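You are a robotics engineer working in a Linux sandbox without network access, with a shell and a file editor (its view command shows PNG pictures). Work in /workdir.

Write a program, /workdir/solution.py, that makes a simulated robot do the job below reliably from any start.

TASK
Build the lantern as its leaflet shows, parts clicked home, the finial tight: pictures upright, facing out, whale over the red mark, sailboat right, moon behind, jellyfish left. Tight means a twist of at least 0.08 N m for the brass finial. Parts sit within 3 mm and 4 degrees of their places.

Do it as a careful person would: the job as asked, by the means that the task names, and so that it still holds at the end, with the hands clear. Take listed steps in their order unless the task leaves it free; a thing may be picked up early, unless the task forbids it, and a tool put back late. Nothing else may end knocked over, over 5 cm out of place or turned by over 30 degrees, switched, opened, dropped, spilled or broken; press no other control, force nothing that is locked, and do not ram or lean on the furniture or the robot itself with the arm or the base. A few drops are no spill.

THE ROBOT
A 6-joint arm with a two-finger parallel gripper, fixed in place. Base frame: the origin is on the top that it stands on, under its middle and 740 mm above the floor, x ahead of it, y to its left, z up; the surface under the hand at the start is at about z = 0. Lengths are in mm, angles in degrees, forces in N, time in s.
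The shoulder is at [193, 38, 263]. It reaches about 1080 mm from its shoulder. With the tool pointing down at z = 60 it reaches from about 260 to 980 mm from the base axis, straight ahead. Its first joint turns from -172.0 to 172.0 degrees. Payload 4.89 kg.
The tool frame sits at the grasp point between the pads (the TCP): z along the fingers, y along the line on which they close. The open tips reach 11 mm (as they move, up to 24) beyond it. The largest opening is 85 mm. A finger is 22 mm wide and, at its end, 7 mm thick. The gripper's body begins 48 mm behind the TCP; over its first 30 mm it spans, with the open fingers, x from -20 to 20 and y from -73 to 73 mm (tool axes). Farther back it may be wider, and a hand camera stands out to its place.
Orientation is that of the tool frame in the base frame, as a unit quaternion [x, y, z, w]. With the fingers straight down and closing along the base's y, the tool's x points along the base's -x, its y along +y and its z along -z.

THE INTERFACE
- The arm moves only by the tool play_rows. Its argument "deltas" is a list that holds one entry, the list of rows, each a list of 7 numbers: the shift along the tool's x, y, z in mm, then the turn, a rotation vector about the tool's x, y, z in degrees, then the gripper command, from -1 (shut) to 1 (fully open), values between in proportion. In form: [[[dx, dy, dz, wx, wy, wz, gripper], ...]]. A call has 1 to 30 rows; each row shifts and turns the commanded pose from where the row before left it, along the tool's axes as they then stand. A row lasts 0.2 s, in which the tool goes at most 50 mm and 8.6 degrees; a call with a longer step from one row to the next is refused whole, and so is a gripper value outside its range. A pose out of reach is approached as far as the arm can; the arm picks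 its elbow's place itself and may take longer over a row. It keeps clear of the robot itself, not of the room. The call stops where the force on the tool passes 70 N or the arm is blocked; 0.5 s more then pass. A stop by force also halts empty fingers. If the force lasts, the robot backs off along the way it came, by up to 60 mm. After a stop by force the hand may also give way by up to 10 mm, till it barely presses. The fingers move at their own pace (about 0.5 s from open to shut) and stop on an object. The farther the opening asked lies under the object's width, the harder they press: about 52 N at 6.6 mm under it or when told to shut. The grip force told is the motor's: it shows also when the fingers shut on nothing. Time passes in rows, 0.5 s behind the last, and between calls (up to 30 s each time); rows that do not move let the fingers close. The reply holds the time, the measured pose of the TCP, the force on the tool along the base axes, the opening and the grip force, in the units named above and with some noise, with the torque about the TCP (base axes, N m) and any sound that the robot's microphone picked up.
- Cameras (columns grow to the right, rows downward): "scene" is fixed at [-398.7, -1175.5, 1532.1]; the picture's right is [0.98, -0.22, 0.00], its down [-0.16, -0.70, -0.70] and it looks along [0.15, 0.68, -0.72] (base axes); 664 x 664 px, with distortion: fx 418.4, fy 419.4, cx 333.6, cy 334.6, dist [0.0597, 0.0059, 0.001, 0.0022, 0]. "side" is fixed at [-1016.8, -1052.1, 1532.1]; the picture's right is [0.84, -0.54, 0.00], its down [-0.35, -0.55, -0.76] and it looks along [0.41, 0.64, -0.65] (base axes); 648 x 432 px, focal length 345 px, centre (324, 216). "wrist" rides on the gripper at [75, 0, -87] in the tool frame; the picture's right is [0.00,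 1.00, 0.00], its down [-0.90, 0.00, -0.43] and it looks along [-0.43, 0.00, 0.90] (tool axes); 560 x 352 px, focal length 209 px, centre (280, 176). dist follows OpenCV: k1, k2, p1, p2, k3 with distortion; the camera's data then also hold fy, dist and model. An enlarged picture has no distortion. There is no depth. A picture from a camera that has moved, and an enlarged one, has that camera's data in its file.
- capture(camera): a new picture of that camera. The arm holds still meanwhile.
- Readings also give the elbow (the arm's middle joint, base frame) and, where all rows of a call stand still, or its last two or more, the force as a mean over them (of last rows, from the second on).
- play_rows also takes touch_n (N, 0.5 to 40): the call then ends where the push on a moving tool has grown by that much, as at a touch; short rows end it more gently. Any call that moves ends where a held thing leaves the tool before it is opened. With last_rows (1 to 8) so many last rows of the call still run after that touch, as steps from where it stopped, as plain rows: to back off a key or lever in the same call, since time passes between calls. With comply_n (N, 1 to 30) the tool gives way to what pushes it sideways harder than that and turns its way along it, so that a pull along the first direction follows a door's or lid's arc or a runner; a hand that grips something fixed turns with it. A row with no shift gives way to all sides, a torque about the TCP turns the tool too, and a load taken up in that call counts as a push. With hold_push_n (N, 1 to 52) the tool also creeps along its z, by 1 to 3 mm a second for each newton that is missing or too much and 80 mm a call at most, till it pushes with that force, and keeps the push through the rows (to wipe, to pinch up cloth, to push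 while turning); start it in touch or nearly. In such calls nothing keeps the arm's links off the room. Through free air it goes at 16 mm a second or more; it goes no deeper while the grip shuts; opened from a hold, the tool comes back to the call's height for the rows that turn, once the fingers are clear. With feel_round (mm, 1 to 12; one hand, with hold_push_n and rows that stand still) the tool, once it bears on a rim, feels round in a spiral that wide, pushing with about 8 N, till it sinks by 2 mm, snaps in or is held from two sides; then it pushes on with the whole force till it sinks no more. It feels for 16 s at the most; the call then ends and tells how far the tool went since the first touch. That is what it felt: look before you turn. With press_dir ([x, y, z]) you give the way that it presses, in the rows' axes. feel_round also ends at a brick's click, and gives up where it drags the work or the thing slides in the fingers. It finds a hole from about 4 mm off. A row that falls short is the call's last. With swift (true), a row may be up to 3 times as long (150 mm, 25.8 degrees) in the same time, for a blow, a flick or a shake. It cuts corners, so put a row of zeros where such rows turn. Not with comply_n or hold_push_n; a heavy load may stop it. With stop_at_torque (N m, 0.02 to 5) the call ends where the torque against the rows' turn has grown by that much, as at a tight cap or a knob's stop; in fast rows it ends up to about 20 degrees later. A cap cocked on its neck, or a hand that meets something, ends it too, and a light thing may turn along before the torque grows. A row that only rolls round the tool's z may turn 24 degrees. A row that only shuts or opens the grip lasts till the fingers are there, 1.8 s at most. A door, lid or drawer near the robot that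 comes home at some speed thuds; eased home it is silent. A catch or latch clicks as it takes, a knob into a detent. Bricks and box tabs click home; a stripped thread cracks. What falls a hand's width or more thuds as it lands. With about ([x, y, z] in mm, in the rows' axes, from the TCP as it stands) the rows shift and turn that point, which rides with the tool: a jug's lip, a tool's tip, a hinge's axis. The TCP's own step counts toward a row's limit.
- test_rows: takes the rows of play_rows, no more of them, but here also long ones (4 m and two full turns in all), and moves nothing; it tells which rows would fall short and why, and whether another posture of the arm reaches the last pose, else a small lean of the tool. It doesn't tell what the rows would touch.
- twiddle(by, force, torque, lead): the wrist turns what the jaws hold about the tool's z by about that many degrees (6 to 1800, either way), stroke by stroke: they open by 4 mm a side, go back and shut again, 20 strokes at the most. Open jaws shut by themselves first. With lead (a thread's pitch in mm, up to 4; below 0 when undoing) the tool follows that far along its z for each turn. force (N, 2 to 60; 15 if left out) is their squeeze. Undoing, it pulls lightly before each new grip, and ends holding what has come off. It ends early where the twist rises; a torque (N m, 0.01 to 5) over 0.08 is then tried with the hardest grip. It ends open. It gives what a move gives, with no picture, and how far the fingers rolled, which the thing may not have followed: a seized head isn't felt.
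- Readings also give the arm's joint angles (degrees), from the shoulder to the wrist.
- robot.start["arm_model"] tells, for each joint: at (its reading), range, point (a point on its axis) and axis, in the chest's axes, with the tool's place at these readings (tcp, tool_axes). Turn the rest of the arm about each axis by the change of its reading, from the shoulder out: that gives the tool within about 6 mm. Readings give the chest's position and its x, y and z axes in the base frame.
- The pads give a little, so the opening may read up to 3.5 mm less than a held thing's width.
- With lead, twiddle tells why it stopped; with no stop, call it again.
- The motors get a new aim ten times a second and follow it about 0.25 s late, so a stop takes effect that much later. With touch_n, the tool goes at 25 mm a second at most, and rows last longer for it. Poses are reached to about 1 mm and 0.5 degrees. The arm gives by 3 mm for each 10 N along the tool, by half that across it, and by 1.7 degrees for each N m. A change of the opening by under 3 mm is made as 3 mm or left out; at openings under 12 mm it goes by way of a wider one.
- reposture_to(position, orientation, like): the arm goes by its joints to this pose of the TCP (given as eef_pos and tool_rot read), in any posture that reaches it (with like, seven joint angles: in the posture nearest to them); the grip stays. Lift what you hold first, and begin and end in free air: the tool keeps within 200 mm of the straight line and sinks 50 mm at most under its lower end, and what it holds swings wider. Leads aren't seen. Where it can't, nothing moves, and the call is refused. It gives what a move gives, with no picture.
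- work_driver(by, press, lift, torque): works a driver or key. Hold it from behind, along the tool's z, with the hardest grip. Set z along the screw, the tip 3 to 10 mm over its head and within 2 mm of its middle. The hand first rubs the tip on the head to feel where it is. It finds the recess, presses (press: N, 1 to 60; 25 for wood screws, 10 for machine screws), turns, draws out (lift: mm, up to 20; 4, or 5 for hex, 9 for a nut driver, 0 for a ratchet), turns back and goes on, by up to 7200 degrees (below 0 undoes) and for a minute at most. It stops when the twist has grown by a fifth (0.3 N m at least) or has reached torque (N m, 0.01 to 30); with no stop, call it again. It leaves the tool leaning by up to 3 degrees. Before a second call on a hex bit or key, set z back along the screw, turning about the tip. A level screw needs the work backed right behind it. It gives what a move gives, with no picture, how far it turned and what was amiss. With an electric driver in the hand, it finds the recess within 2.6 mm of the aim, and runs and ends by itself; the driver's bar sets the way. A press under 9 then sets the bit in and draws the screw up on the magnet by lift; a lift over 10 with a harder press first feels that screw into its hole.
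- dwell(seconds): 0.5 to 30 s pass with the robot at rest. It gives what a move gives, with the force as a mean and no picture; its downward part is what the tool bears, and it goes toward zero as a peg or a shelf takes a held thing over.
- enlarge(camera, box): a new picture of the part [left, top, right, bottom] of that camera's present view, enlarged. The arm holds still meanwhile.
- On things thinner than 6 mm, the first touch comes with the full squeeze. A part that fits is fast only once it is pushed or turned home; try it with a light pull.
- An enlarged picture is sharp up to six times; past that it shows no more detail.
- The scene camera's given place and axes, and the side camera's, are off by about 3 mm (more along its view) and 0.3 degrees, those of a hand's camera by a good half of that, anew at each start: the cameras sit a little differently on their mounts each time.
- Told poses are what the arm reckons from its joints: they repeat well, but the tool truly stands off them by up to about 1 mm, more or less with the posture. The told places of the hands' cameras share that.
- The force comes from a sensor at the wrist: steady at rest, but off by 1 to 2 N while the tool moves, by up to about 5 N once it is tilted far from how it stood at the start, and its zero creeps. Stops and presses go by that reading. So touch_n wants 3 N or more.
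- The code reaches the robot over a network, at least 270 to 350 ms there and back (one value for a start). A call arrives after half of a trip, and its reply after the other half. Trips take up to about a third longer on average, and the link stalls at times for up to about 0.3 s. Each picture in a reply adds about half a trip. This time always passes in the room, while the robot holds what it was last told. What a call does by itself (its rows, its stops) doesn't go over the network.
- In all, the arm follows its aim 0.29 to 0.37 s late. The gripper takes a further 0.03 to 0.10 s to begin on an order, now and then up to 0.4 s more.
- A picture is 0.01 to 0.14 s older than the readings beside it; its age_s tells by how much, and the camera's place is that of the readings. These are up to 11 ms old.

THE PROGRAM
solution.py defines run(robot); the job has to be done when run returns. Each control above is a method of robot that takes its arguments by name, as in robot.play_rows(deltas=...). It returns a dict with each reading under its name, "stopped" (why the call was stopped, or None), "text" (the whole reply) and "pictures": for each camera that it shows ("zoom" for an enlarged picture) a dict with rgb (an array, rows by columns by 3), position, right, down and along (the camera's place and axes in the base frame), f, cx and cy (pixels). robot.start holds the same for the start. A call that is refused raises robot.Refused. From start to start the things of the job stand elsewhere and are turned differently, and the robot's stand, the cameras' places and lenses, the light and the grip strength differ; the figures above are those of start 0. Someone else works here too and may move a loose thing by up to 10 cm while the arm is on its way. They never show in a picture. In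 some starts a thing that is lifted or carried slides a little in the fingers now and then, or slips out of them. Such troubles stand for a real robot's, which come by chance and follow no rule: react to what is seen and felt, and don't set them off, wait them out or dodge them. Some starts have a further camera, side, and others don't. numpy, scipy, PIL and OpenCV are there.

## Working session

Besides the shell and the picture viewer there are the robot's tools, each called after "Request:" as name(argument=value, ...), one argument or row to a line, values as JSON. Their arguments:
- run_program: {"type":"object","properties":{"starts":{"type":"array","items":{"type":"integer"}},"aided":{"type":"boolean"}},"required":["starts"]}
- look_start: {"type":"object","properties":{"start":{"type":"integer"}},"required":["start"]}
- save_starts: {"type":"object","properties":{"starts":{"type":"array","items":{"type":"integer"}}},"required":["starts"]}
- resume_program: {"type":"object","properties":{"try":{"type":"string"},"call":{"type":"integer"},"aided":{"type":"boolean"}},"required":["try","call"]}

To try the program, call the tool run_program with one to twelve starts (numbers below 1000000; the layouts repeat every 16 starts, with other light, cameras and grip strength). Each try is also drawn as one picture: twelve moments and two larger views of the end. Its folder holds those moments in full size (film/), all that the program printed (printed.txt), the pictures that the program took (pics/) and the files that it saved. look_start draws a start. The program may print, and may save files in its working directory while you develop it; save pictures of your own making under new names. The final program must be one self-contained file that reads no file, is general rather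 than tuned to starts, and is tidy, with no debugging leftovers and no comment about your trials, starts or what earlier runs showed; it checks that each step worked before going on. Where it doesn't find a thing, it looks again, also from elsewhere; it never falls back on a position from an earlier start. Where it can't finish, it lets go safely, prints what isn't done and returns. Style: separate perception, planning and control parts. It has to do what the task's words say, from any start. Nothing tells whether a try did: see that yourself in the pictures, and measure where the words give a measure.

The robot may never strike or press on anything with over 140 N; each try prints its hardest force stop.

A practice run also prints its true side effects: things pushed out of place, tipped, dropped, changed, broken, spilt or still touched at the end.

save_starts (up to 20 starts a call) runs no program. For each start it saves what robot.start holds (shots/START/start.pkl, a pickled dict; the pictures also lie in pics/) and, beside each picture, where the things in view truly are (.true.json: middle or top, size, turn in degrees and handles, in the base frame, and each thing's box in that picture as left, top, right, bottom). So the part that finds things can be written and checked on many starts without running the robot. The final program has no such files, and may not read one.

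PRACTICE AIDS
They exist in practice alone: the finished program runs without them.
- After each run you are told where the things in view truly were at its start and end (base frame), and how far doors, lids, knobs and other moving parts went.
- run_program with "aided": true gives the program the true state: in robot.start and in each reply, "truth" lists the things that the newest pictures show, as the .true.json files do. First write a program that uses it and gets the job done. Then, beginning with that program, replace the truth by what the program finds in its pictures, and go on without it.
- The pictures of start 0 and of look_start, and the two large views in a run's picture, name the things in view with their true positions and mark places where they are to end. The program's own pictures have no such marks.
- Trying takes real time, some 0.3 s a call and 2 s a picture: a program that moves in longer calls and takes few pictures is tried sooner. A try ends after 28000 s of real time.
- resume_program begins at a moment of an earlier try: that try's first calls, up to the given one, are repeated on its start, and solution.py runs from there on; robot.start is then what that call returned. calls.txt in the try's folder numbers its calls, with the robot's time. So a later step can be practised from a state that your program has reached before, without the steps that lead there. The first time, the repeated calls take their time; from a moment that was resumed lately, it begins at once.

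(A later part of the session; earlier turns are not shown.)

```bash
cd /workdir/dev; ls -la . src; wc -l src/*.py; cat build.py shim.py
```

```text
.:
total 112
drwxr-xr-x 5 agent agent 4096 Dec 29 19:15 .
drwxr-xr-x 7 agent agent 4096 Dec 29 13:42 ..
-rw-r--r-- 1 agent agent  456 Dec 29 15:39 build.py
-rw-r--r-- 1 agent agent 5156 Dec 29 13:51 lib0.py
-rw-r--r-- 1 agent agent  718 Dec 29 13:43 mont.py
-rw-r--r-- 1 agent agent 2623 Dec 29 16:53 off.py
-rw-r--r-- 1 agent agent 2802 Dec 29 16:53 shim.py
drwxr-xr-x 2 agent agent 4096 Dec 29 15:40 src
drwxr-xr-x 2 agent agent 4096 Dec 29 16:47 src_v1
drwxr-xr-x 2 agent agent 4096 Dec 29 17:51 src_v2
-rw-r--r-- 1 agent agent 1109 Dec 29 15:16 t1.py
-rw-r--r-- 1 agent agent 1228 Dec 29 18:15 t10.py
-rw-r--r-- 1 agent agent 1371 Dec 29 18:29 t11.py
-rw-r--r-- 1 agent agent  915 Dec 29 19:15 t12.py
-rw-r--r-- 1 agent agent 1167 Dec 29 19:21 t13.py
-rw-r--r-- 1 agent agent 1160 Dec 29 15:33 t2.py
-rw-r--r-- 1 agent agent  815 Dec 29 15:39 t3.py
-rw-r--r-- 1 agent agent  769 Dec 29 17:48 t4.py
-rw-r--r-- 1 agent agent  565 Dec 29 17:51 t5.py
-rw-r--r-- 1 agent agent 1824 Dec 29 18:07 t6.py
-rw-r--r-- 1 agent agent  643 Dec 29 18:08 t7.py
-rw-r--r-- 1 agent agent  427 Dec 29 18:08 t8.py
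-rw-r--r-- 1 agent agent 1473 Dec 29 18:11 t9.py
-rw-r--r-- 1 agent agent 1469 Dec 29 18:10 t9b.py
-rw-r--r-- 1 agent agent 1133 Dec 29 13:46 tools.py
-rw-r--r-- 1 agent agent 1778 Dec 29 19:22 world.py
-rw-r--r-- 1 agent agent 1192 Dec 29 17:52 x_reach.py

src:
total 120
drwxr-xr-x 2 agent agent  4096 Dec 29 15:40 .
drwxr-xr-x 5 agent agent  4096 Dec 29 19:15 ..
-rw-r--r-- 1 agent agent  2493 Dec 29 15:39 a_geometry.py
-rw-r--r-- 1 agent agent 12785 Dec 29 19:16 b_models.py
-rw-r--r-- 1 agent agent  7938 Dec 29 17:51 c_perception.py
-rw-r--r-- 1 agent agent 13075 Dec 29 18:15 d_search.py
-rw-r--r-- 1 agent agent  4633 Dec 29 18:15 e_pictures.py
-rw-r--r-- 1 agent agent 17945 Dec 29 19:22 f_planning.py
-rw-r--r-- 1 agent agent  6821 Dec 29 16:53 g_control.py
-rw-r--r-- 1 agent agent 28963 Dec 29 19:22 h_job.py
  104 src/a_geometry.py
  260 src/b_models.py
  164 src/c_perception.py
  233 src/d_search.py
   72 src/e_pictures.py
  343 src/f_planning.py
  140 src/g_control.py
  554 src/h_job.py
 1870 total
import glob,sys,re
src=''.join(open(f).read() for f in sorted(glob.glob('/workdir/dev/src/[a-z]_*.py')))
mode=sys.argv[1]
if mode=='final':
    src=''.join(l for l in src.splitlines(True) if not l.rstrip().endswith('# DEV'))
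else:
    src+=open('/workdir/dev/shim.py').read()
    for extra in sys.argv[2:]: src+='\n'+open(extra).read()
compile(src,'solution.py','exec')
open('/workdir/solution.py','w').write(src)
print(mode,len(src.splitlines()),'lines')


# ---- development shim (not part of the final program)
import pickle as _pickle, time as _time
_LOG = None; _HAND = None; _N = [0]; _TRUTH = {}
def _fmt(x):
    if isinstance(x, Thing): return f'[{x.middle[0]:.1f} {x.middle[1]:.1f} {x.middle[2]:.1f} y{yaw_of(x.T):.1f} t{tilt_of(x.T):.1f}]'
    if isinstance(x, np.ndarray) and x.shape == (4, 4): return f'<{x[0,3]:.1f} {x[1,3]:.1f} {x[2,3]:.1f} lean{lean_of(x):.0f} roll{roll_of(x):.0f}>'
    if isinstance(x, np.ndarray): return '(' + ' '.join(f'{v:.2f}' for v in x.ravel()) + ')'
    if isinstance(x, (float, np.floating)): return f'{x:.2f}'
    return str(x)
def note(*a):
    global _LOG
    if _LOG is None: _LOG = open('log.txt', 'w')
    print(*[_fmt(x) for x in a], file=_LOG, flush=True)
def note_reply(hand, r):
    global _HAND
    _HAND = hand
    skip = ('clock', 'eef_pos', 'tool_rot', 'ft_force', 'torque:', 'opening', 'gripper_force', 'joint', 'elbow', 'chest', 'truth', 'mean force', 'stopped in row')
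    extra = [l[:150] for l in r['text'].split('\n') if l and not l.startswith(skip) and not r.get('pictures')]
    _TRUTH['now'] = r.get('truth') or _TRUTH.get('now') or []
    note('      .', r['clock'], hand.pose, hand.pose[:3, 3] - hand.aim[:3, 3], 'F', r['ft_force'], 'T', r['torque'], 'o', r['opening'], (r['stopped'] or '')[:60], 'PIC' if r.get('pictures') else '', *extra)
def note_picture(hand, r, pic):
    note('      .  pic', told_place(pic)[:3, 3] - apply(hand.pose, hand.told_mount[:3, 3]))
    _TRUTH['now'] = r.get('truth') or _TRUTH.get('now') or []
def _near(thing):
    ts = [t for t in _TRUTH.get('now', []) if 'jig' not in t['name'] and 'leaflet' not in t['name']]
    key = {PUCK: 'puck', POST: 'post', PANEL: 'panel', FRAME: 'frame', ROOF: 'roof', FINIAL: 'finial', BASE: 'base'}.get(thing.shape, '?')
    ts = [t for t in ts if key in t['name']]
    return min(ts, key=lambda t: np.linalg.norm(thing.middle - t['centre'])) if ts else None
_NAMES = {v: k for k, v in list(globals().items()) if isinstance(v, Shape)}
def keep(tag, views, thing=None, known=()):
    _N[0] += 1
    t = thing and _near(thing)
    if t: note('   truth', t['name'], t['centre'], t['yaw'], t['tilt'], '#', _N[0])
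    data = dict(views=[dict(png=cv2.imencode('.png', v.rgb)[1], f=v.focal, c=v.centre, told=v.told, tool=v.tool, opening=v.opening) for v in views],
                mount=_HAND.mount, new=True, thing=thing and (_NAMES[thing.shape], thing.T), known=[(_NAMES[k.shape], k.T) for k in known], truth=_TRUTH.get('now'))
    with open(f'k{_N[0]:03d}_{tag.replace(" ", "_")}.pkl', 'wb') as f: _pickle.dump(data, f)
def dev_truth(hand, pat):
    r = hand.robot.capture(camera='scene')
    for t in r.get('truth', []):
        if pat in t['name']: note('   truth', t['name'], t['centre'], t['yaw'], t['tilt'], t['foot_top_z'])
```

```bash
cd /workdir/dev; cat src/a_geometry.py src/b_models.py
```

```text
"""Builds the picture lantern: LED puck, posts, panels, top frame, roof and finial.

The file has four parts: models of the things, perception (edge fitting in the
hand camera's pictures), planning (grips, clearances, resting places) and control.
Lengths are in mm, angles in degrees and forces in N. A pose is a 4 x 4 matrix.
"""
import functools
import itertools
import re

import cv2
import numpy as np
from scipy.spatial import ConvexHull
from scipy.spatial.transform import Rotation

X, Y, Z = np.eye(3)


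class Trouble(Exception):
    """A step did not go as planned."""


class Dropped(Trouble):
    """The held part has left the fingers."""


class Stuck(Exception):
    """There is no way to go on."""


# ----------------------------------------------------------------------------
# Geometry
# ----------------------------------------------------------------------------

def unit(v):
    v = np.asarray(v, float)
    return v / np.maximum(np.linalg.norm(v, axis=-1, keepdims=True), 1e-9)


def turn(axis, degrees):
    return Rotation.from_rotvec(unit(axis) * degrees, degrees=True).as_matrix()


def rotvec(R):
    return Rotation.from_matrix(R).as_rotvec(degrees=True)


def angle_between(a, b):
    return float(np.degrees(np.arccos(np.clip(unit(a) @ unit(b), -1, 1))))


def swing(a, b):
    """The smallest rotation that takes direction a to direction b."""
    axis = np.cross(a, b)
    if np.linalg.norm(axis) < 1e-9:
        axis = np.cross(a, X if abs(unit(a)[0]) < 0.9 else Y)
    return turn(axis, angle_between(a, b))


def pose(t=(0, 0, 0), R=None):
    T = np.eye(4)
    T[:3, 3] = t
    if R is not None:
        T[:3, :3] = R
    return T


def upright(t, yaw=0.0):
    return pose(t, turn(Z, yaw))


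def inverse(T):
    return pose(-T[:3, :3].T @ T[:3, 3], T[:3, :3].T)


def apply(T, points):
    return np.asarray(points, float) @ T[:3, :3].T + T[:3, 3]


def shifted(T, by):
    return pose(T[:3, 3] + by, T[:3, :3])


def turned(T, R, about):
    """The pose after the rotation R about a point, both in the outer frame."""
    return pose(about + R @ (T[:3, 3] - about), R @ T[:3, :3])


def tilt_of(T):
    return angle_between(T[:3, 2], Z)


def yaw_of(T):
    R = swing(T[:3, 2], Z) @ T[:3, :3]
    return float(np.degrees(np.arctan2(R[1, 0], R[0, 0])))


def wrap(angle, period=360.0):
    return (angle + period / 2) % period - period / 2


def grid(*axes):
    return np.stack(np.meshgrid(*axes, indexing="ij"), -1).reshape(-1, len(axes)).astype(float)


# ----------------------------------------------------------------------------
# Models of the things. A part's origin is the middle of its foot, with z up.
# ----------------------------------------------------------------------------

def rectangle(z, wide, deep=None, at=(0, 0)):
    a, b = wide / 2, (deep or wide) / 2
    return np.array([[a, b, z], [-a, b, z], [-a, -b, z], [a, -b, z]]) + [*at, 0]


def circle(z, diameter, corners=24):
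    a = np.arange(corners) * 2 * np.pi / corners
    return np.c_[diameter / 2 * np.cos(a), diameter / 2 * np.sin(a), np.full(corners, z)]


def block(z0, z1, wide, deep=None, at=(0, 0)):
    return [rectangle(z0, wide, deep, at), rectangle(z1, wide, deep, at)]


class Solid:
    """A convex body, given by points."""

    def __init__(self, points):
        points = np.vstack(points)
        hull = ConvexHull(points)
        self.corners = points[hull.vertices]
        self.triangles = points[hull.simplices]
        self.planes = np.unique(np.round(hull.equations, 5), axis=0)

    def distance(self, points):
        """A lower bound of the points' distances; below zero inside."""
        return (points @ self.planes[:, :3].T + self.planes[:, 3]).max(1)

    def hides(self, points, eye):
        """Which points lie behind or in the body, seen from the eye."""
        start = points @ self.planes[:, :3].T + self.planes[:, 3] + 0.15
        rate = (eye - points) @ self.planes[:, :3].T
        rate[np.abs(rate) < 1e-9] = 1e-9
        cut = -start / rate
        enter = np.where(rate < 0, cut, 0.0).max(1)
        return np.maximum(enter, 0.0) < np.where(rate > 0, cut, 1.0).min(1)

    def skin(self, spacing):
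        """Points spread over the surface."""
        points = []
        for a, b, c in self.triangles:
            n = int(max(np.linalg.norm([b - a, c - a, c - b], axis=1)) / spacing) + 2
            w = grid(np.linspace(0, 1, n), np.linspace(0, 1, n))
            w = w[w.sum(1) < 1.001]
            points.append(a + w[:, :1] * (b - a) + w[:, 1:] * (c - a))
        points = np.vstack(points)
        keep = np.unique(np.floor(points / (0.7 * spacing)), axis=0, return_index=True)[1]
        return np.vstack([points[keep], self.corners])


class Shape:
    """A rigid thing: convex solids, and points along the edges that a camera can see.

    bodies and hollows are stacks of rings; cores, if given, replace the bodies as solids.
    fold tells in how many turns about z it looks the same, rests at which tilts it can lie.
    The edge points lie spacing apart, but each edge gets at least the least number of them.
    """

    def __init__(self, bodies, hollows=(), cores=None, spacing=3.0, least=0, fold=1, rests=(0,)):
        self.fold, self.rests = fold, rests
        self.solids = [Solid(rings) for rings in cores or bodies]
        self.corners = np.vstack([s.corners for s in self.solids])
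        self.middle = (self.corners.min(0) + self.corners.max(0)) / 2
        self.radius = float(np.linalg.norm(self.corners - self.middle, axis=1).max())
        self.skin = np.vstack([s.skin(5.0) for s in self.solids])
        edges = [e for rings in bodies for e in self._edges(rings, 1)]
        edges += [e for rings in hollows for e in self._edges(rings, -1)]
        rows = []
        for k, (a, b, first, second, smooth) in enumerate(edges):
            n = max(least, int(np.linalg.norm(b - a) / spacing + (1 if smooth else k * 0.618 % 1)))
            rows += [[*(a + (b - a) * (i + 0.5) / n), *unit(b - a), *first, *second, smooth] for i in range(n)]
        rows = np.array(rows)
        rows = rows[np.all([s.distance(rows[:, :3]) > -0.3 for s in self.solids], axis=0)]
        self.points, self.tangents, self.first, self.second = np.split(rows[:, :12], 4, axis=1)
        self.smooth = rows[:, 12] > 0

    @staticmethod
    def _edges(rings, side):
        n = len(rings[0])
        faces = [np.tile(-Z, (n, 1))]
        for low, high in zip(rings, rings[1:]):
            faces.append(side * unit(np.cross(np.roll(low, -1, 0) - low, high - low)))
        faces.append(np.tile(Z, (n, 1)))
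        for k, ring in enumerate(rings):
            for i in range(n):
                below, above = faces[k][i], faces[k + 1][i]
                yield ring[i], ring[(i + 1) % n], below, above, n > 4 and below @ above > 0.9
                if k and side > 0:
                    yield rings[k - 1][i], ring[i], faces[k][i - 1], faces[k][i], n > 4

    def facing(self, eye, pick=slice(None)):
        """Which edge points are turned toward the eye (or eyes), in the shape's frame."""
        points, first, second = self.points[pick], self.first[pick], self.second[pick]
        a = eye @ first.T > (points * first).sum(1)
        b = eye @ second.T > (points * second).sum(1)
        return np.where(self.smooth[pick], a ^ b, a | b)


def four(offset):
    return [(x * offset, y * offset) for x in (1, -1) for y in (1, -1)]


def sides(offset):
    return [(offset, 0), (0, offset), (-offset, 0), (0, -offset)]


ROUND = 24              # the fold of a round part
PITCH = 41.0            # posts and panels stand this far from the lantern's axis
BASE_HEIGHT = 18.0
SOCKET_FLOOR = 8.0      # floor of the puck's recess and of the posts' sockets
POST_LENGTH, POST_SHOULDER = 106.0, 99.0
PANEL_WIDTH, PANEL_HEIGHT = 75.0, 88.0
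FRAME_HEIGHT, FRAME_BAR = 9.0, 20.8
ROOF_SPIGOT, ROOF_BOSS, ROOF_HEIGHT = 7.0, 51.0, 62.0
PLATE_HEIGHT = 9.0
RED_MARK = np.array([-51.5, 0.0, BASE_HEIGHT])

BASE = Shape([block(0, BASE_HEIGHT, 108)],
             [block(SOCKET_FLOOR, BASE_HEIGHT, 10.3, at=at) for at in four(PITCH)]
             + [[circle(SOCKET_FLOOR, 43, 32), circle(BASE_HEIGHT, 43, 32)]])
PUCK = Shape([[circle(0, 40), circle(1, 42), circle(19, 42), circle(20, 40)], [circle(20, 32), circle(23, 26)]],
             fold=ROUND, rests=(0, 90, 180))
POST_RIBS = [block(10, 96, 5, at=at) + [rectangle(POST_SHOULDER, 3, at=at)] for at in four(4.5)]
POST_FOOT = [rectangle(0, 6.5)] + block(2, 10, 9.5)
POST = Shape(POST_RIBS + [POST_FOOT, block(POST_SHOULDER, 104, 6.2) + [rectangle(POST_LENGTH, 3.2)]],
             cores=POST_RIBS + [POST_FOOT, block(10, 104, 6.2) + [rectangle(POST_LENGTH, 3.2)]],
             spacing=2.0, fold=4, rests=(90,))
PANEL = Shape([block(0, PANEL_HEIGHT, 3, PANEL_WIDTH)], spacing=2.0, least=6, rests=(90, -90))  # picture on +x
FRAME = Shape([block(0, FRAME_HEIGHT, 108)],
              [block(0, FRAME_HEIGHT, 108 - 2 * FRAME_BAR)]
              + [block(0, FRAME_HEIGHT, 7.8, at=at) for at in four(PITCH)],
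              cores=[block(0, FRAME_HEIGHT, FRAME_BAR if x else 108, FRAME_BAR if y else 108, (x, y))
                     for x, y in sides(54 - FRAME_BAR / 2)], fold=4)
ROOF = Shape([block(0, ROOF_SPIGOT, 65.5), block(ROOF_SPIGOT, 9, 114) + [rectangle(37, 28)],
              block(37, ROOF_BOSS, 26), [circle(ROOF_BOSS, 6, 12), circle(ROOF_HEIGHT, 6, 12)]],
             fold=4, rests=(0, 135))
FINIAL_COLLAR = [circle(0, 14.3), circle(4, 14.3)]
FINIAL_HEAD = [circle(4, 22), circle(14, 22), circle(18, 12), circle(24, 4.4)]
FINIAL = Shape([FINIAL_COLLAR, FINIAL_HEAD], [[circle(0, 6.5), circle(0.1, 6.5)]],
               cores=[FINIAL_COLLAR, FINIAL_HEAD[:3], FINIAL_HEAD[2:]], spacing=1.2, fold=ROUND, rests=(0, 86, 132))

# The jig, in the frame of the base that lies in its nest. The leaflet stands behind it.
PANEL_SLOTS = [(-35, 235, 0), (75, 235, 0), (-35, 125, 0), (75, 125, 0)]
POST_HOLES = [(95 + x, -245 + y, 1) for x, y in four(23)]
FRAME_REST = (88, -130, 10)
JIG = Shape([block(-PLATE_HEIGHT, 0, 240, 600, (30, 0)), block(0, 10, 70, at=(95, -245))]
            + [block(0, 15, 20, 88, at[:2]) for at in PANEL_SLOTS]
            + [block(0, 10, 100, 8, (88, -130 + y)) for y in (23, -23)]
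            + [block(0, 8, 8 if x else 64, 8 if y else 64, (x, y)) for x, y in sides(59)],
            [block(0, 15, 4.2, 77, at[:2]) for at in PANEL_SLOTS]
            + [block(1, 10, 10.3, at=at[:2]) for at in POST_HOLES], spacing=5.0)
KEEP_OUT = Shape([[rectangle(-PLATE_HEIGHT, 260, 620, (295, -20)), rectangle(265, 120, 620, (300, -20))]],
                 spacing=50.0)
WORK_AREA = np.array([[-260, -480], [190, 400]])

# The hand, in the tool frame.
CAMERA = np.array([75.0, 0.0, -87.0])
WRIST = [Solid(block(-80, -48, 40, 76)), Solid([circle(-235, 80, 12), circle(-78, 80, 12)]),
         Solid(block(-135, -78, 24, 36, (-46, 0))), Solid(block(-122, -76, 66, 32, (68, 0))),
         Solid([circle(-310, 120, 12), circle(-180, 120, 12)])]


def tip_depth(opening):
    """How far the finger tips lie beyond the TCP."""
    return float(np.interp(opening, [0, 22, 42, 60, 73, 85], [24.0, 24.1, 22.2, 18.9, 15.3, 10.7]))


@functools.lru_cache(maxsize=None)
def fingers(opening):
    """Pads, their backings and the links behind them."""
    inner, tip = opening / 2, tip_depth(opening)
    pieces = [(11, [(0, 0), (7, 0), (7, 38), (0, 38)]),
              (9, [(5, 6), (11, 6), (13, 12), (13, 38), (5, 38)]),
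              (15, [(1, 37), (31, 36), (35, 45), (70 - inner, 78), (68 - inner, tip + 85),
                    (10 - inner, tip + 65), (0, 50)])]
    return [Solid([[x, side * (inner + y), tip - back] for y, back in outline for x in (-half, half)])
            for half, outline in pieces for side in (1, -1)]


class Thing:
    """A shape at a pose."""

    def __init__(self, shape, T):
        self.shape, self.T = shape, T

    @property
    def middle(self):
        return apply(self.T, self.shape.middle)

    def moved(self, by):
        return Thing(self.shape, by @ self.T)

    def twins(self):
        """All poses in which it looks the same."""
        return [self.T @ upright((0, 0, 0), 360 * k / self.shape.fold) for k in range(self.shape.fold)]

    def error(self, other):
        """How far it is from another pose of its shape: in mm and in degrees."""
        angle = min(np.linalg.norm(rotvec(T[:3, :3].T @ self.T[:3, :3])) for T in other.twins())
        if self.shape.fold == ROUND:
            angle = angle_between(self.T[:3, 2], other.T[:3, 2])
        return float(np.linalg.norm(self.middle - other.middle)), angle

    def hides(self, points, eye):
        back = inverse(self.T)
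        points, eye = apply(back, points), apply(back, eye)
        return np.any([s.hides(points, eye) for s in self.shape.solids], axis=0)

    def levelled(self):
        """The same thing, turned about its axis so that its y axis is as level as can be."""
        if self.shape.fold != ROUND:
            return Thing(self.shape, min(self.twins(), key=lambda T: round(abs(T[2, 1]), 1)))
        z = self.T[:3, 2]
        y = unit(np.cross(Z, z)) if 1 < tilt_of(self.T) < 179 else unit(np.cross(z, X))
        return Thing(self.shape, pose(self.T[:3, 3], np.c_[np.cross(y, z), y, z]))

    def at_rest(self, relief):
        """The thing in the nearest attitude in which it can lie on a level surface, set down on the relief."""
        ups = [T[:3, :3] @ turn(Y, -tilt) @ Z for T in self.levelled().twins() for tilt in self.shape.rests]
        T = turned(self.T, swing(max(ups, key=lambda up: up[2]), Z), self.middle)
        return Thing(self.shape, shifted(T, relief.lack(apply(T, self.shape.skin), "inner") * Z))


class Relief:
    """The heights of all that stands on the table, on a raster of 1 mm around a centre."""

    SIZE = 1200

    def __init__(self, things, centre):
        self.origin = np.round(centre[:2]) - self.SIZE // 2
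        self.exact = np.zeros((self.SIZE, self.SIZE), np.float32)
        for thing in things:
            for solid in thing.shape.solids:
                self._add(solid, thing.T)
        self.inner = cv2.erode(self.exact, np.ones((5, 5), np.uint8))
        self.close, self.wide = (cv2.dilate(self.exact, np.ones((n, n), np.uint8)) for n in (3, 19))

    def _add(self, solid, T):
        cells = self._cells(apply(T, solid.corners))
        (x0, y0), (x1, y1) = cells.min(0), cells.max(0) + 1
        normals = solid.planes[:, :3] @ T[:3, :3].T
        rise = np.where(np.abs(normals[:, 2]) < 1e-5, 1e-5, normals[:, 2])
        xy = grid(np.arange(x0, x1), np.arange(y0, y1)) + self.origin
        z = (normals @ T[:3, 3] - solid.planes[:, 3] - xy @ normals[:, :2].T) / rise
        top, bottom = z[:, rise > 0].min(1), z[:, rise < 0].max(1)
        patch = self.exact[x0:x1, y0:y1]
        np.maximum(patch, np.where(top >= bottom, top, 0).reshape(patch.shape), out=patch)

    def _cells(self, points):
        return np.clip(np.round(points[..., :2] - self.origin), 0, self.SIZE - 1).astype(int)

    def lack(self, points, margin="close"):
        """How far the points have to rise to be clear, with an inner, exact, close or wide margin sideways."""
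        cells = self._cells(points)
        return (getattr(self, margin)[cells[..., 0], cells[..., 1]] - points[..., 2]).max(-1)
```

```bash
cd /workdir/dev; cat src/c_perception.py src/d_search.py src/e_pictures.py
```

```text
# ----------------------------------------------------------------------------
# Perception
# ----------------------------------------------------------------------------

def sample(image, uv):
    """Bilinear lookup at pixel places of shape (rows, columns, 2)."""
    uv = (uv - 0.5).astype(np.float32)
    return cv2.remap(image, uv[..., 0], uv[..., 1], cv2.INTER_LINEAR, borderMode=cv2.BORDER_REPLICATE)


def told_place(picture):
    """The camera's pose as the picture's data tell it."""
    axes = np.array([picture["right"], picture["down"], picture["along"]], float).T
    return pose(picture["position"], Rotation.from_matrix(axes).as_matrix())


class View:
    """A picture, with the tool's pose and opening and the camera's pose in the tool frame."""

    def __init__(self, picture, tool, opening, mount):
        self.rgb = np.ascontiguousarray(picture["rgb"][..., :3])
        self.size = np.array(self.rgb.shape[1::-1])
        self.focal, self.centre = float(picture["f"]), np.array([picture["cx"], picture["cy"]], float)
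        self.tool, self.fingers = tool, fingers(round(opening)) + WRIST[:1]
        self.opening, self.told = opening, told_place(picture)  # DEV
        self.set_mount(mount)
        smooth = cv2.GaussianBlur(self.rgb.astype(np.float32), (0, 0), 0.7)
        self.dx = cv2.Sobel(smooth, cv2.CV_32F, 1, 0, scale=1 / 8)
        self.dy = cv2.Sobel(smooth, cv2.CV_32F, 0, 1, scale=1 / 8)
        grain = float(np.median(np.hypot(self.dx, self.dy)))
        self.faint = 0.4 + 1.8 * grain + 0.004 * cv2.GaussianBlur(smooth.mean(2), (0, 0), 3)

    def set_mount(self, mount):
        camera = self.tool @ mount
        self.eye, self.axes = camera[:3, 3], camera[:3, :3]

    def project(self, points):
        local = (np.asarray(points) - self.eye) @ self.axes
        return self.centre + self.focal * local[..., :2] / np.maximum(local[..., 2:], 1.0)

    def ray(self, uv):
        xy = (np.asarray(uv, float) - self.centre) / self.focal
        return unit(np.concatenate([xy, np.ones_like(xy[..., :1])], -1) @ self.axes.T)

    def at_height(self, uv, z):
        ray = self.ray(uv)
        return self.eye + ray * (z - self.eye[2]) / np.minimum(ray[..., 2:], -1e-3)

    def scale(self, point):
        """Pixels for each mm at that point."""
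        return self.focal / max((point - self.eye) @ self.axes[:, 2], 20.0)

    def inside(self, uv, border=2):
        return np.all((uv > border) & (uv < self.size - border), axis=-1)

    def cover(self, solids, T):
        """The pixels that the solids cover."""
        mask = np.zeros(self.rgb.shape[:2], np.uint8)
        for solid in solids:
            uv = np.clip(self.project(apply(T, solid.corners)), -2e4, 2e4)
            cv2.fillConvexPoly(mask, cv2.convexHull(uv.astype(np.int32)), 1)
        return cv2.dilate(mask, np.ones((5, 5), np.uint8)) > 0

    def visible(self, thing, others=()):
        """Indices of the thing's edge points that this picture can show."""
        shape = thing.shape
        index = np.flatnonzero(shape.facing(apply(inverse(thing.T), self.eye)))
        index = index[self.inside(self.project(apply(thing.T, shape.points[index])))]
        points = apply(thing.T, shape.points[index])
        hidden = thing.hides(points, self.eye)
        for other in others:
            hidden |= other.hides(points, self.eye)
        back = inverse(self.tool)
        for solid in self.fingers:
            hidden |= solid.hides(apply(back, points), apply(back, self.eye))
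        return index[~hidden]


def match_edges(thing, view, reach, others):
    """Looks across each visible model edge, up to reach mm, for an edge in the picture.

    Returns the points, how their offsets (in pixels) change as they shift, the offsets
    and a weight from 0 to 1 for each.
    """
    index = view.visible(thing, others)
    points = apply(thing.T, thing.shape.points[index])
    if not len(index):
        return points, points, np.zeros(0), np.zeros(0)
    uv = view.project(points)
    along = unit(view.project(points + 0.1 * thing.shape.tangents[index] @ thing.T[:3, :3].T) - uv)
    normal = along[:, ::-1] * [1, -1]
    span = max(2.0, reach * view.scale(thing.middle))
    steps = np.linspace(-span - 0.5, span + 0.5, 2 * int(min(2 * span, 40)) + 3)
    line = uv[:, None] + steps[:, None] * normal[:, None]
    dx, dy = (sum(sample(d, line + k * along[:, None]) for k in (-1.5, 0, 1.5)) / 3 for d in (view.dx, view.dy))
    across = np.sqrt(((dx * normal[:, :1, None] + dy * normal[:, 1:, None]) ** 2).mean(2))
    skew = np.sqrt(((dx * along[:, :1, None] + dy * along[:, 1:, None]) ** 2).mean(2))
    strength = across / sample(view.faint, line)
    before, here, after = across[:, :-2], across[:, 1:-1], across[:, 2:]
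    peak = (here > before) & (here >= after) & (strength[:, 1:-1] > 1) & (skew[:, 1:-1] < 0.6 * here)
    worth = peak * np.log1p(strength[:, 1:-1]) * np.exp(-0.5 * (steps[1:-1] / (0.7 * span)) ** 2)
    rows, best = np.arange(len(points)), worth.argmax(1)
    a, b, c = before[rows, best], here[rows, best], after[rows, best]
    offsets = steps[1 + best] + (steps[1] - steps[0]) * np.clip(0.5 * (a - c) / (a - 2 * b + c - 1e-6), -1, 1)
    weights = (worth[rows, best] > 0) * np.minimum(1.0, strength[rows, 1 + best] / 3)
    rates = np.stack([((view.project(points + 0.1 * e) - uv) * normal).sum(1) / 0.1 for e in (X, Y, Z)], 1)
    return points, rates, offsets, weights


def edge_equations(thing, view, reach, others, pivot):
    """Weighted rows that tie a shift (mm) and a turn (degrees) about the pivot to the edges."""
    points, rates, offsets, weights = match_edges(thing, view, reach, others)
    loose = max(0.8, 0.5 * reach * view.scale(thing.middle))
    weights = np.sqrt(weights) / (1 + (offsets / loose) ** 2) / (2 * loose)
    rows = np.c_[rates, np.radians(np.cross(points - pivot, rates))]
    return rows * weights[:, None], offsets * weights


def confirmed_edges(thing, views, others):
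    """How many of the model's edge points the pictures confirm, and how many they could show."""
    good = total = 0
    for view in views:
        _, _, offsets, weights = match_edges(thing, view, 0.5, others)
        good += np.sum((weights > 0) & (np.abs(offsets) < max(1.0, 0.45 * view.scale(thing.middle))))
        total += len(offsets)
    return good, total


def agreement(thing, views, others=()):
    good, total = confirmed_edges(thing, views, others)
    return good / (total + 10.0)


FREE = (10, 10, 10, 15, 15, 15)
LEVEL = (10, 10, 0.3, 0.01, 0.01, 10)
PLACED = (1, 1, 0.3, 0.03, 0.03, 0.7)


def fit_together(things, views, leeway=FREE, reach=3.0, others=(), axes=None, pivot=None):
    """The motion that brings the things, as one body, onto the pictures' edges.

    leeway tells how far they are expected to be shifted along and turned about the axes.
    """
    basis = np.kron(np.eye(2), np.eye(3) if axes is None else axes)
    pivot = things[0].middle if pivot is None else pivot
    prior, state, motion = np.diag(1.0 / np.square(leeway)), np.zeros(6), np.eye(4)
    while True:
        for _ in range(3):
            moved = [thing.moved(motion) for thing in things]
            parts = [edge_equations(thing, view, reach, [*others, *(m for m in moved if m is not thing)],
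                                    apply(motion, pivot)) for thing in moved for view in views]
            rows, offsets = np.vstack([p[0] for p in parts]) @ basis, np.hstack([p[1] for p in parts])
            state += np.linalg.solve(rows.T @ rows + prior, rows.T @ offsets - prior @ state)
            shift, spin = np.split(basis @ state, 2)
            motion = shifted(turned(np.eye(4), turn(spin, np.linalg.norm(spin)), pivot), shift)
        if reach <= 0.6:
            return motion
        reach /= 2


def fit(thing, views, *settings, **named):
    """Refines a pose on the pictures' edges."""
    return thing.moved(fit_together([thing], views, *settings, **named))


FAIR, SURE = 0.42, 0.68     # shares of a model's edges that the pictures have to confirm


def colour_mask(rgb, shape):
    """The pixels in the shape's telling colour, or None if it has none."""
    r, g, b = np.moveaxis(cv2.GaussianBlur(rgb.astype(np.float32), (0, 0), 0.8), 2, 0)
    if shape is ROOF:
        return (g - r > 0.25 * g + 6) & (b - r > 0.15 * b + 4) & (g > 0.85 * b)
    if shape is FINIAL:
        return (r - b > 0.35 * r + 5) & (g > 0.6 * r) & (g < 1.05 * r) & (g - b > 0.27 * g)
    if shape is BASE:
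        return (r - g > 0.25 * r + 10) & (b > 0.75 * g)
    return None


def distance_to(mask):
    return cv2.distanceTransform((~mask).astype(np.uint8), cv2.DIST_L2, 3)


class Clues:
    """What a view offers to a search: the edges that no known thing explains, and the colour sought."""

    DIRECTIONS = 12

    def __init__(self, view, shape, known):
        self.view, self.shape = view, shape
        self.blind = view.cover(view.fingers, view.tool)
        explained = np.zeros(self.blind.shape, np.uint8)
        for thing in known:
            if thing.shape in (PANEL, KEEP_OUT):
                self.blind |= view.cover(thing.shape.solids, thing.T)
            index = view.visible(thing, [other for other in known if other is not thing])
            points, along = apply(thing.T, thing.shape.points[index]), thing.shape.tangents[index] @ thing.T[:3, :3].T
            strokes = np.stack([view.project(points + k * along) for k in (-2.5, 2.5)], 1)
            cv2.polylines(explained, list(strokes.astype(np.int32)), False, 1, 3)
        xx, yy = (view.dx ** 2).mean(2), (view.dy ** 2).mean(2)
        across = 0.5 * np.arctan2(2 * (view.dx * view.dy).mean(2), xx - yy)
        strength = np.minimum(20 * np.sqrt(xx + yy) / view.faint, 3e4)
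        edges = cv2.Canny(*((strength * f(across)).astype(np.int16) for f in (np.cos, np.sin)), 22, 44, L2gradient=True)
        edges = (edges > 0) & ~self.blind & (explained == 0)
        step = np.pi / self.DIRECTIONS
        self.to_edge = np.array([distance_to(edges & (np.abs(wrap(across - k * step, np.pi)) < step))
                                 for k in range(self.DIRECTIONS)])
        colour = colour_mask(view.rgb, shape)
        self.marks = edges if colour is None else colour & ~self.blind
        self.to_colour = None if colour is None else distance_to(self.marks)

    def mismatch(self, R, t, pick, cap):
        """For many poses at once, how badly the picked edge points fit: below zero where they do."""
        view, shape = self.view, self.shape
        turns = np.swapaxes(R, 1, 2)
        points = (shape.points[pick] - shape.middle) @ turns + t[:, None]
        uv = view.project(points)
        along = view.project(points + shape.tangents[pick] @ turns) - uv
        direction = np.round(np.arctan2(along[..., 0], -along[..., 1]) * self.DIRECTIONS / np.pi).astype(int)
        u, v = np.moveaxis(np.clip(uv, 0, view.size - 1).astype(int), 2, 0)
        pixels = cap * view.focal / np.maximum((t - view.eye) @ view.axes[:, 2], 20.0)[:, None]
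        cost = np.minimum(self.to_edge[direction % self.DIRECTIONS, v, u] / pixels, 1.0)
        if self.to_colour is not None and shape is not BASE:
            cost = (cost + np.minimum(self.to_colour[v, u] / pixels, 1.0)) / 2
        facing = shape.facing(((view.eye - t)[:, None] @ R)[:, 0] + shape.middle, pick)
        return ((cost - 0.6) * (facing & view.inside(uv) & ~self.blind[v, u])).mean(1)


def random_turns(rng, count, spread):
    return Rotation.from_rotvec(rng.normal(0, 1, (count, 3)) * spread, degrees=True).as_matrix()


def evolve(shape, clues, R, t, step, rng):
    """Improves many poses (turn and middle) by random steps that shrink, and returns the best distinct ones."""
    def cost(R, t, cap, count):
        pick = np.sort(rng.permutation(len(shape.points))[:count])
        return np.hstack([sum(c.mismatch(R[i:i + 4000], t[i:i + 4000], pick, cap) for c in clues)
                          for i in range(0, len(t), 4000)])

    costs = cost(R, t, 2 * step, 90)
    for keep, shrink in ((300, 1), (200, 0.8), (120, 0.6), (80, 0.5), (50, 0.35), (30, 0.25), (20, 0.18), (12, 0.12),
                         (6, 0)):
        order = np.argsort(costs)
        cells = np.round(np.c_[t / (2 * step), 2.5 * R[:, :, 2]])[order]
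        best = order[np.sort(np.unique(cells, axis=0, return_index=True)[1])[:keep]]
        if not shrink:
            return [Thing(shape, pose(t[i] - R[i] @ shape.middle, R[i])) for i in best]
        tries = 40 if keep > 100 else 70
        size = rng.uniform(0, shrink * step, (len(best) * tries, 1))
        size[::tries] = 0
        R = random_turns(rng, len(size), np.degrees(size / max(shape.radius, 25))) @ np.repeat(R[best], tries, 0)
        t = np.repeat(t[best], tries, 0) + rng.normal(0, 1, (len(size), 3)) * size
        costs = cost(R, t, step * (0.6 + shrink), 90 if keep > 100 else 200)


def poses_around(things, count, shift, spin, rng):
    """Random poses near the things' poses, also turned end for end."""
    which = rng.integers(len(things), size=count)
    flips = np.array([np.eye(3), np.eye(3), turn(Y, 180)])[rng.integers(3, size=count)]
    R = random_turns(rng, count, rng.uniform(0, spin, (count, 1))) @ np.array([p.T[:3, :3] for p in things])[which]
    return R @ flips, np.array([p.middle for p in things])[which] + rng.normal(0, 1, (count, 3)) * shift


def resting_poses(shape, spots, count, relief, rng):
    """Random poses in which the shape lies on the relief, level or askew, with an edge at one of the spots."""
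    rests = np.array([turn(Y, tilt) for tilt in shape.rests])[rng.integers(len(shape.rests), size=count)]
    askew = rng.uniform(0, 35, (count, 1)) * (rng.random((count, 1)) < 0.6)
    R = random_turns(rng, count, askew) @ random_turns(rng, count, (0, 0, 360)) @ rests
    edge = shape.points[rng.integers(len(shape.points), size=count)] - shape.middle
    t = spots[rng.integers(len(spots), size=count)] - (R @ edge[..., None])[..., 0]
    skin = shape.skin[rng.permutation(len(shape.skin))[:60]] - shape.middle
    t[:, 2] += relief.lack(skin @ np.swapaxes(R, 1, 2) + t[:, None], "exact")
    return R, t


def ranked(candidates, views, known, favoured=()):
    """The candidates with their agreement, the best first. The favoured ones need less evidence."""
    rated = []
    for thing in [*candidates, *favoured]:
        good, total = confirmed_edges(thing, views, known)
        rated.append((good - (0.28 if thing in favoured else 0.35) * total, good / (total + 10.0), thing))
    return [entry[1:] for entry in sorted(rated, key=lambda entry: -entry[0])]


def search_table(shape, views, known, jig, likely=(), near=None):
    """Looks for a loose part in the work area: anywhere, near a point, or about the likely poses."""
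    rng = np.random.default_rng(len(views))
    clues = [Clues(view, shape, known) for view in views]
    spots = np.vstack([c.view.at_height(np.argwhere(c.marks)[:, ::-1] + 0.5, z) for c in clues for z in (10, 25, 50)])
    local = apply(inverse(jig.T), spots)[:, :2]
    spots = spots[np.all((local > WORK_AREA[0]) & (local < WORK_AREA[1]), axis=1)]
    if near is not None:
        spots = spots[np.linalg.norm(spots[:, :2] - near[:2], axis=1) < 170]
    if not len(spots):
        return []
    R, t = resting_poses(shape, spots, 50000, Relief(known, jig.middle), rng)
    found = evolve(shape, clues, R, t, 6.0, rng)
    if len(likely):
        found += evolve(shape, clues, *poses_around(likely, 6000, (6, 6, 4), 20, rng), 5.0, rng)[:2]
    return ranked([fit(thing, views, FREE, 3.0, known) for thing in found], views, known)


def search_closely(guess, views, known):
    """Poses all around the guessed one that fit the close views."""
    rng = np.random.default_rng(len(views))
    spin = 120 if guess.shape.fold == ROUND else 15
    clues = [Clues(view, guess.shape, known) for view in views]
    found = evolve(guess.shape, clues, *poses_around([guess], 15000, 5, spin, rng), 2.5, rng)
    return [fit(thing, views, FREE, 1.0, known) for thing in found]


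def measure(guess, views, known, relief, places):
    """The agreement and pose of a part near the guess. Poses in one of the places or at rest are favoured."""
    def best(free):
        resting = [fit(thing.at_rest(relief), views, LEVEL, 2.0, known) for thing in free]
        return ranked(free, views, known, placed + resting)[0]

    placed = [fit(place, views, PLACED, 1.2, known) for place in places if place.error(guess)[0] < 15]
    free = [fit(guess, views, FREE, 2.4, known)]
    score, part = best(free)
    if part not in placed and (score < SURE or tilt_of(part.T) > 8 or guess.shape.fold == ROUND):
        score, part = best(free + search_closely(guess, views, known))
    return score, part


def measure_held(held, view, others, downs):
    """The pose of a held part, which may have slid along one of the downs or turned between the pads."""
    axes, pads = view.tool[:3, :3], apply(view.tool, (0, 0, 16))

    def evidence(thing):
        _, rates, offsets, weights = match_edges(thing, view, 0.5, others)
        telling = 1 - (unit(rates) @ axes[:, 1]) ** 2
        near = np.exp(-(offsets / max(1.0, 0.45 * view.scale(thing.middle))) ** 2)
        return telling @ ((weights > 0) * near - 0.3) / (telling.sum() + 5)

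    def refined(T, reach):
        return fit(Thing(held.shape, T), [view], (0.3, 0.7, 0.3, 0.3, 0.2, 0.3), reach, others, axes, pads)

    kept = refined(held.T, 1.2)
    starts = [shifted(held.T, aside * axes[:, 0] + axes[:, 1] * ((kept.middle - held.middle) @ axes[:, 1]))
              for aside in (0, -0.7, 0.7)]
    moves = [(0.03 * (way > 1) + 0.002 * way, shifted(T, way * down))
             for T in starts for down in downs for way in np.arange(-1, 17, 0.75)]
    moves += [(0.08 + 0.003 * abs(angle), turned(T, turn(axes[:, 1], angle), pads))
              for T in starts for angle in np.arange(-12, 12.1, 0.75)]
    moves.sort(key=lambda move: move[0] - evidence(Thing(held.shape, move[1])))
    options = [(doubt, refined(T, 0.6)) for doubt, T in moves[:5]]
    score, best = max(((evidence(thing) - doubt, thing) for doubt, thing in options), key=lambda pair: pair[0])
    return best if score > max(0.04, evidence(kept) + 0.06) else kept


def search_base(view):
    """Looks for the base in its jig, starting from each red spot. Returns its agreement and pose."""
    clues = Clues(view, BASE, ())
    count, _, stats, centres = cv2.connectedComponentsWithStats(clues.marks.astype(np.uint8))
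    marks = view.at_height(centres[1:] + 0.5, PLATE_HEIGHT + BASE_HEIGHT)
    marks = [mark for mark, area in zip(marks, stats[1:, cv2.CC_STAT_AREA])
             if 20 < area / view.scale(mark) ** 2 < 900 and 250 < np.hypot(*mark[:2]) < 1000]
    poses = grid(np.arange(0, 360, 3), (-4, 0, 4), (-4, 0, 4))
    R = Rotation.from_rotvec(poses[:, :1] * Z, degrees=True).as_matrix()
    found = [(0.0, None)]
    for mark in marks:
        t = mark + R @ (BASE.middle - RED_MARK) + poses[:, 1:] @ np.eye(2, 3)
        best = clues.mismatch(R, t, slice(None, None, 2), 8.0).argmin()
        base = fit(Thing(BASE, pose(t[best] - R[best] @ BASE.middle, R[best])), [view], LEVEL, 3.0)
        jig = fit(Thing(JIG, base.T), [view], LEVEL, 5.0, [base], pivot=base.middle)
        found.append((min(agreement(base, [view]), 1.5 * agreement(jig, [view], [base])), base))
    return max(found, key=lambda pair: pair[0])


def calibrate(base, views, told_mount):
    """Finds the camera's true mount and the base's pose from views with the hand turned differently."""
    shifts = grid(np.arange(-18, 19, 2), np.arange(-18, 19, 2), [0])
    R = np.tile(base.T[:3, :3], (len(shifts), 1, 1))
    seen = [shifts[Clues(view, BASE, ()).mismatch(R, base.middle + shifts, slice(None), 3.0).argmin(), :2]
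            for view in views]
    rows = np.vstack([np.c_[np.eye(2), -view.tool[:2, :2]] for view in views])
    prior = np.diag(np.array([10, 10, 0.2, 0.01, 0.01, 10, 4, 4, 4, 0.3, 0.3, 0.3]) ** -2.0)
    state = np.zeros(12)        # the base's shift and turn, then the mount's
    state[[0, 1, 6, 7]] = np.linalg.lstsq(rows, np.hstack(seen), rcond=None)[0]
    for reach in (3, 3, 3, 2, 2, 1, 1, 0.6, 0.6, None):
        found = Thing(BASE, shifted(turned(base.T, turn(Z, state[5]), base.middle), state[:3]))
        mount = shifted(turned(told_mount, turn(state[9:], np.linalg.norm(state[9:])), told_mount[:3, 3]), state[6:9])
        for view in views:
            view.set_mount(mount)
        if reach is None:
            return mount, found
        rows, offsets = [], []
        for view in views:
            own, offset = edge_equations(found, view, reach, (), found.middle)
            about_eye = own[:, 3:] + np.radians(np.cross(found.middle - view.eye, own[:, :3]))
            rows.append(np.c_[own, -own[:, :3] @ view.tool[:3, :3], -about_eye @ view.tool[:3, :3]])
            offsets.append(offset)
        rows, offsets = np.vstack(rows), np.hstack(offsets)
        state += np.linalg.solve(rows.T @ rows + prior, rows.T @ offsets - prior @ state)


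HALF_TURNS = [np.eye(3), turn(Z, 180), turn(X, 180), turn(Y, 180)]
PICTURE_NAMES = ("whale", "sailboat", "moon", "jellyfish")
PICTURE_SKETCHES = """
.................... .................... #################### ....................
.................... .................... #################### ....................
.................... ..........+......... #################### ........+##+........
.................... ..........++........ ######+..########### ......+######+......
....+.+.+........... ..........+#........ #####+..############ .....+########+.....
.....+++............ .........++#+....... ####+...#####+###### .....##########+....
......+...........+. ........+++##....... ####...+############ ....############....
......+.........+##. ........+++##+...... ###+...+############ ....############....
......+.........+#+. .......+++####...... ###+...+############ ....############....
....+#####++....+#+. .......+++####...... ###+....########+### .....+.+.+.+..+.....
...##########...##.. ......+++++###+..... ###+....+########### .....+.+.+.+..+.....
..################.. ......+++++####..... ###+.....########### .....+.+.+.+..+.....
.+##.#############.. .....++++++####+.... ####......+######### ....+..+.+..+.+.....
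.+###############+.. .....++++++#####.... ####+..........+#### ....+..+.+..+.+.....
..#############+.... ....+++++++#####+... #####+........+##### ....+..+..+.+..+....
...##########+...... ....+++++++##++++... #######......####### ....+..+..+.+..+....
.....+####++........ .......++++++....... #################### ....+..+..+.+.+.....
.................... ...##############+.. ##+################# .....+..+.+.+.+.....
.................... ...+#############... #################### .....+..+.+.+.+.....
..+++....+++....+++. ....############+... #################### .....+..+.+.+.+.....
#################### +++++###########++++ #################### .....+.+.+.+..+.....
#################### ++++++++++++++++++++ ###++++++##++++++### .....+.+.+.+..+.....
#################### ++++++++++++++++++++ ++++++++++++++++++++ .....+.+.+.+........
#################### ++++++++++++++++++++ ++++++++++++++++++++ ....................
"""
PICTURES = {name: np.array([[{"#": 0.0, "+": 0.45, ".": 1.0}[c] for c in row.split()[k]]
                            for row in PICTURE_SKETCHES.split("\n") if row])
            for k, name in enumerate(PICTURE_NAMES)}


def panel_face(panel, view, known):
    """The brightness of the panel's +x face on the sketches' raster, and which of its cells can be seen."""
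    rows, columns = PICTURES["whale"].shape
    cells = grid(np.linspace(PANEL_HEIGHT - 4, 4, 2 * rows), np.linspace(-33.5, 33.5, 2 * columns))
    points = apply(panel.T, np.c_[np.full(len(cells), 1.5), cells[:, 1], cells[:, 0]])
    uv = view.project(points)
    seen = view.inside(uv) & (unit(view.eye - points) @ panel.T[:3, 0] > 0.2)
    for solid in view.fingers:
        seen &= ~solid.hides(apply(inverse(view.tool), points), apply(inverse(view.tool), view.eye))
    for thing in known:
        seen &= ~thing.hides(points, view.eye)
    grey = sample(cv2.GaussianBlur(view.rgb.mean(2).astype(np.float32), (0, 0), 0.8), uv.reshape(2 * rows, -1, 2))
    return np.log(grey.reshape(rows, 2, columns, 2).mean((1, 3)) + 5), seen.reshape(rows, 2, columns, 2).all((1, 3))


def likeness(brightness, seen, sketch):
    """The correlation of a face with a sketch, with slow changes of the light taken out of both."""
    def detail(image):
        mean, weight = (cv2.GaussianBlur(a * seen, (0, 0), 3.5) for a in (image.astype(float), 1.0))
        return unit((image - mean / (weight + 1e-9))[seen])
    return float(detail(brightness) @ detail(sketch)) if seen.mean() > 0.3 else 0.0


def read_panel(panel, views, known, expected):
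    """Tells a panel's picture and its pose, with the picture upright on the +x face.

    If no picture shows, the name is None and the pose is the one most like the expected one.
    """
    options = [Thing(PANEL, panel.T @ turned(np.eye(4), R, PANEL.middle)) for R in HALF_TURNS]
    faces = [(option, panel_face(option, view, known)) for option in options for view in views]
    score, name, best = max(((likeness(*face, sketch), name, option) for option, face in faces
                             for name, sketch in PICTURES.items()), key=lambda entry: entry[0])
    note("read", score, name)  # DEV
    if score > 0.55:
        return name, best
    shown = [max(face[1].mean() for other, face in faces if other is option) > 0.6 for option in options]
    return None, min(zip(shown, options), key=lambda pair: (pair[0], pair[1].error(expected)[1]))[1]
```

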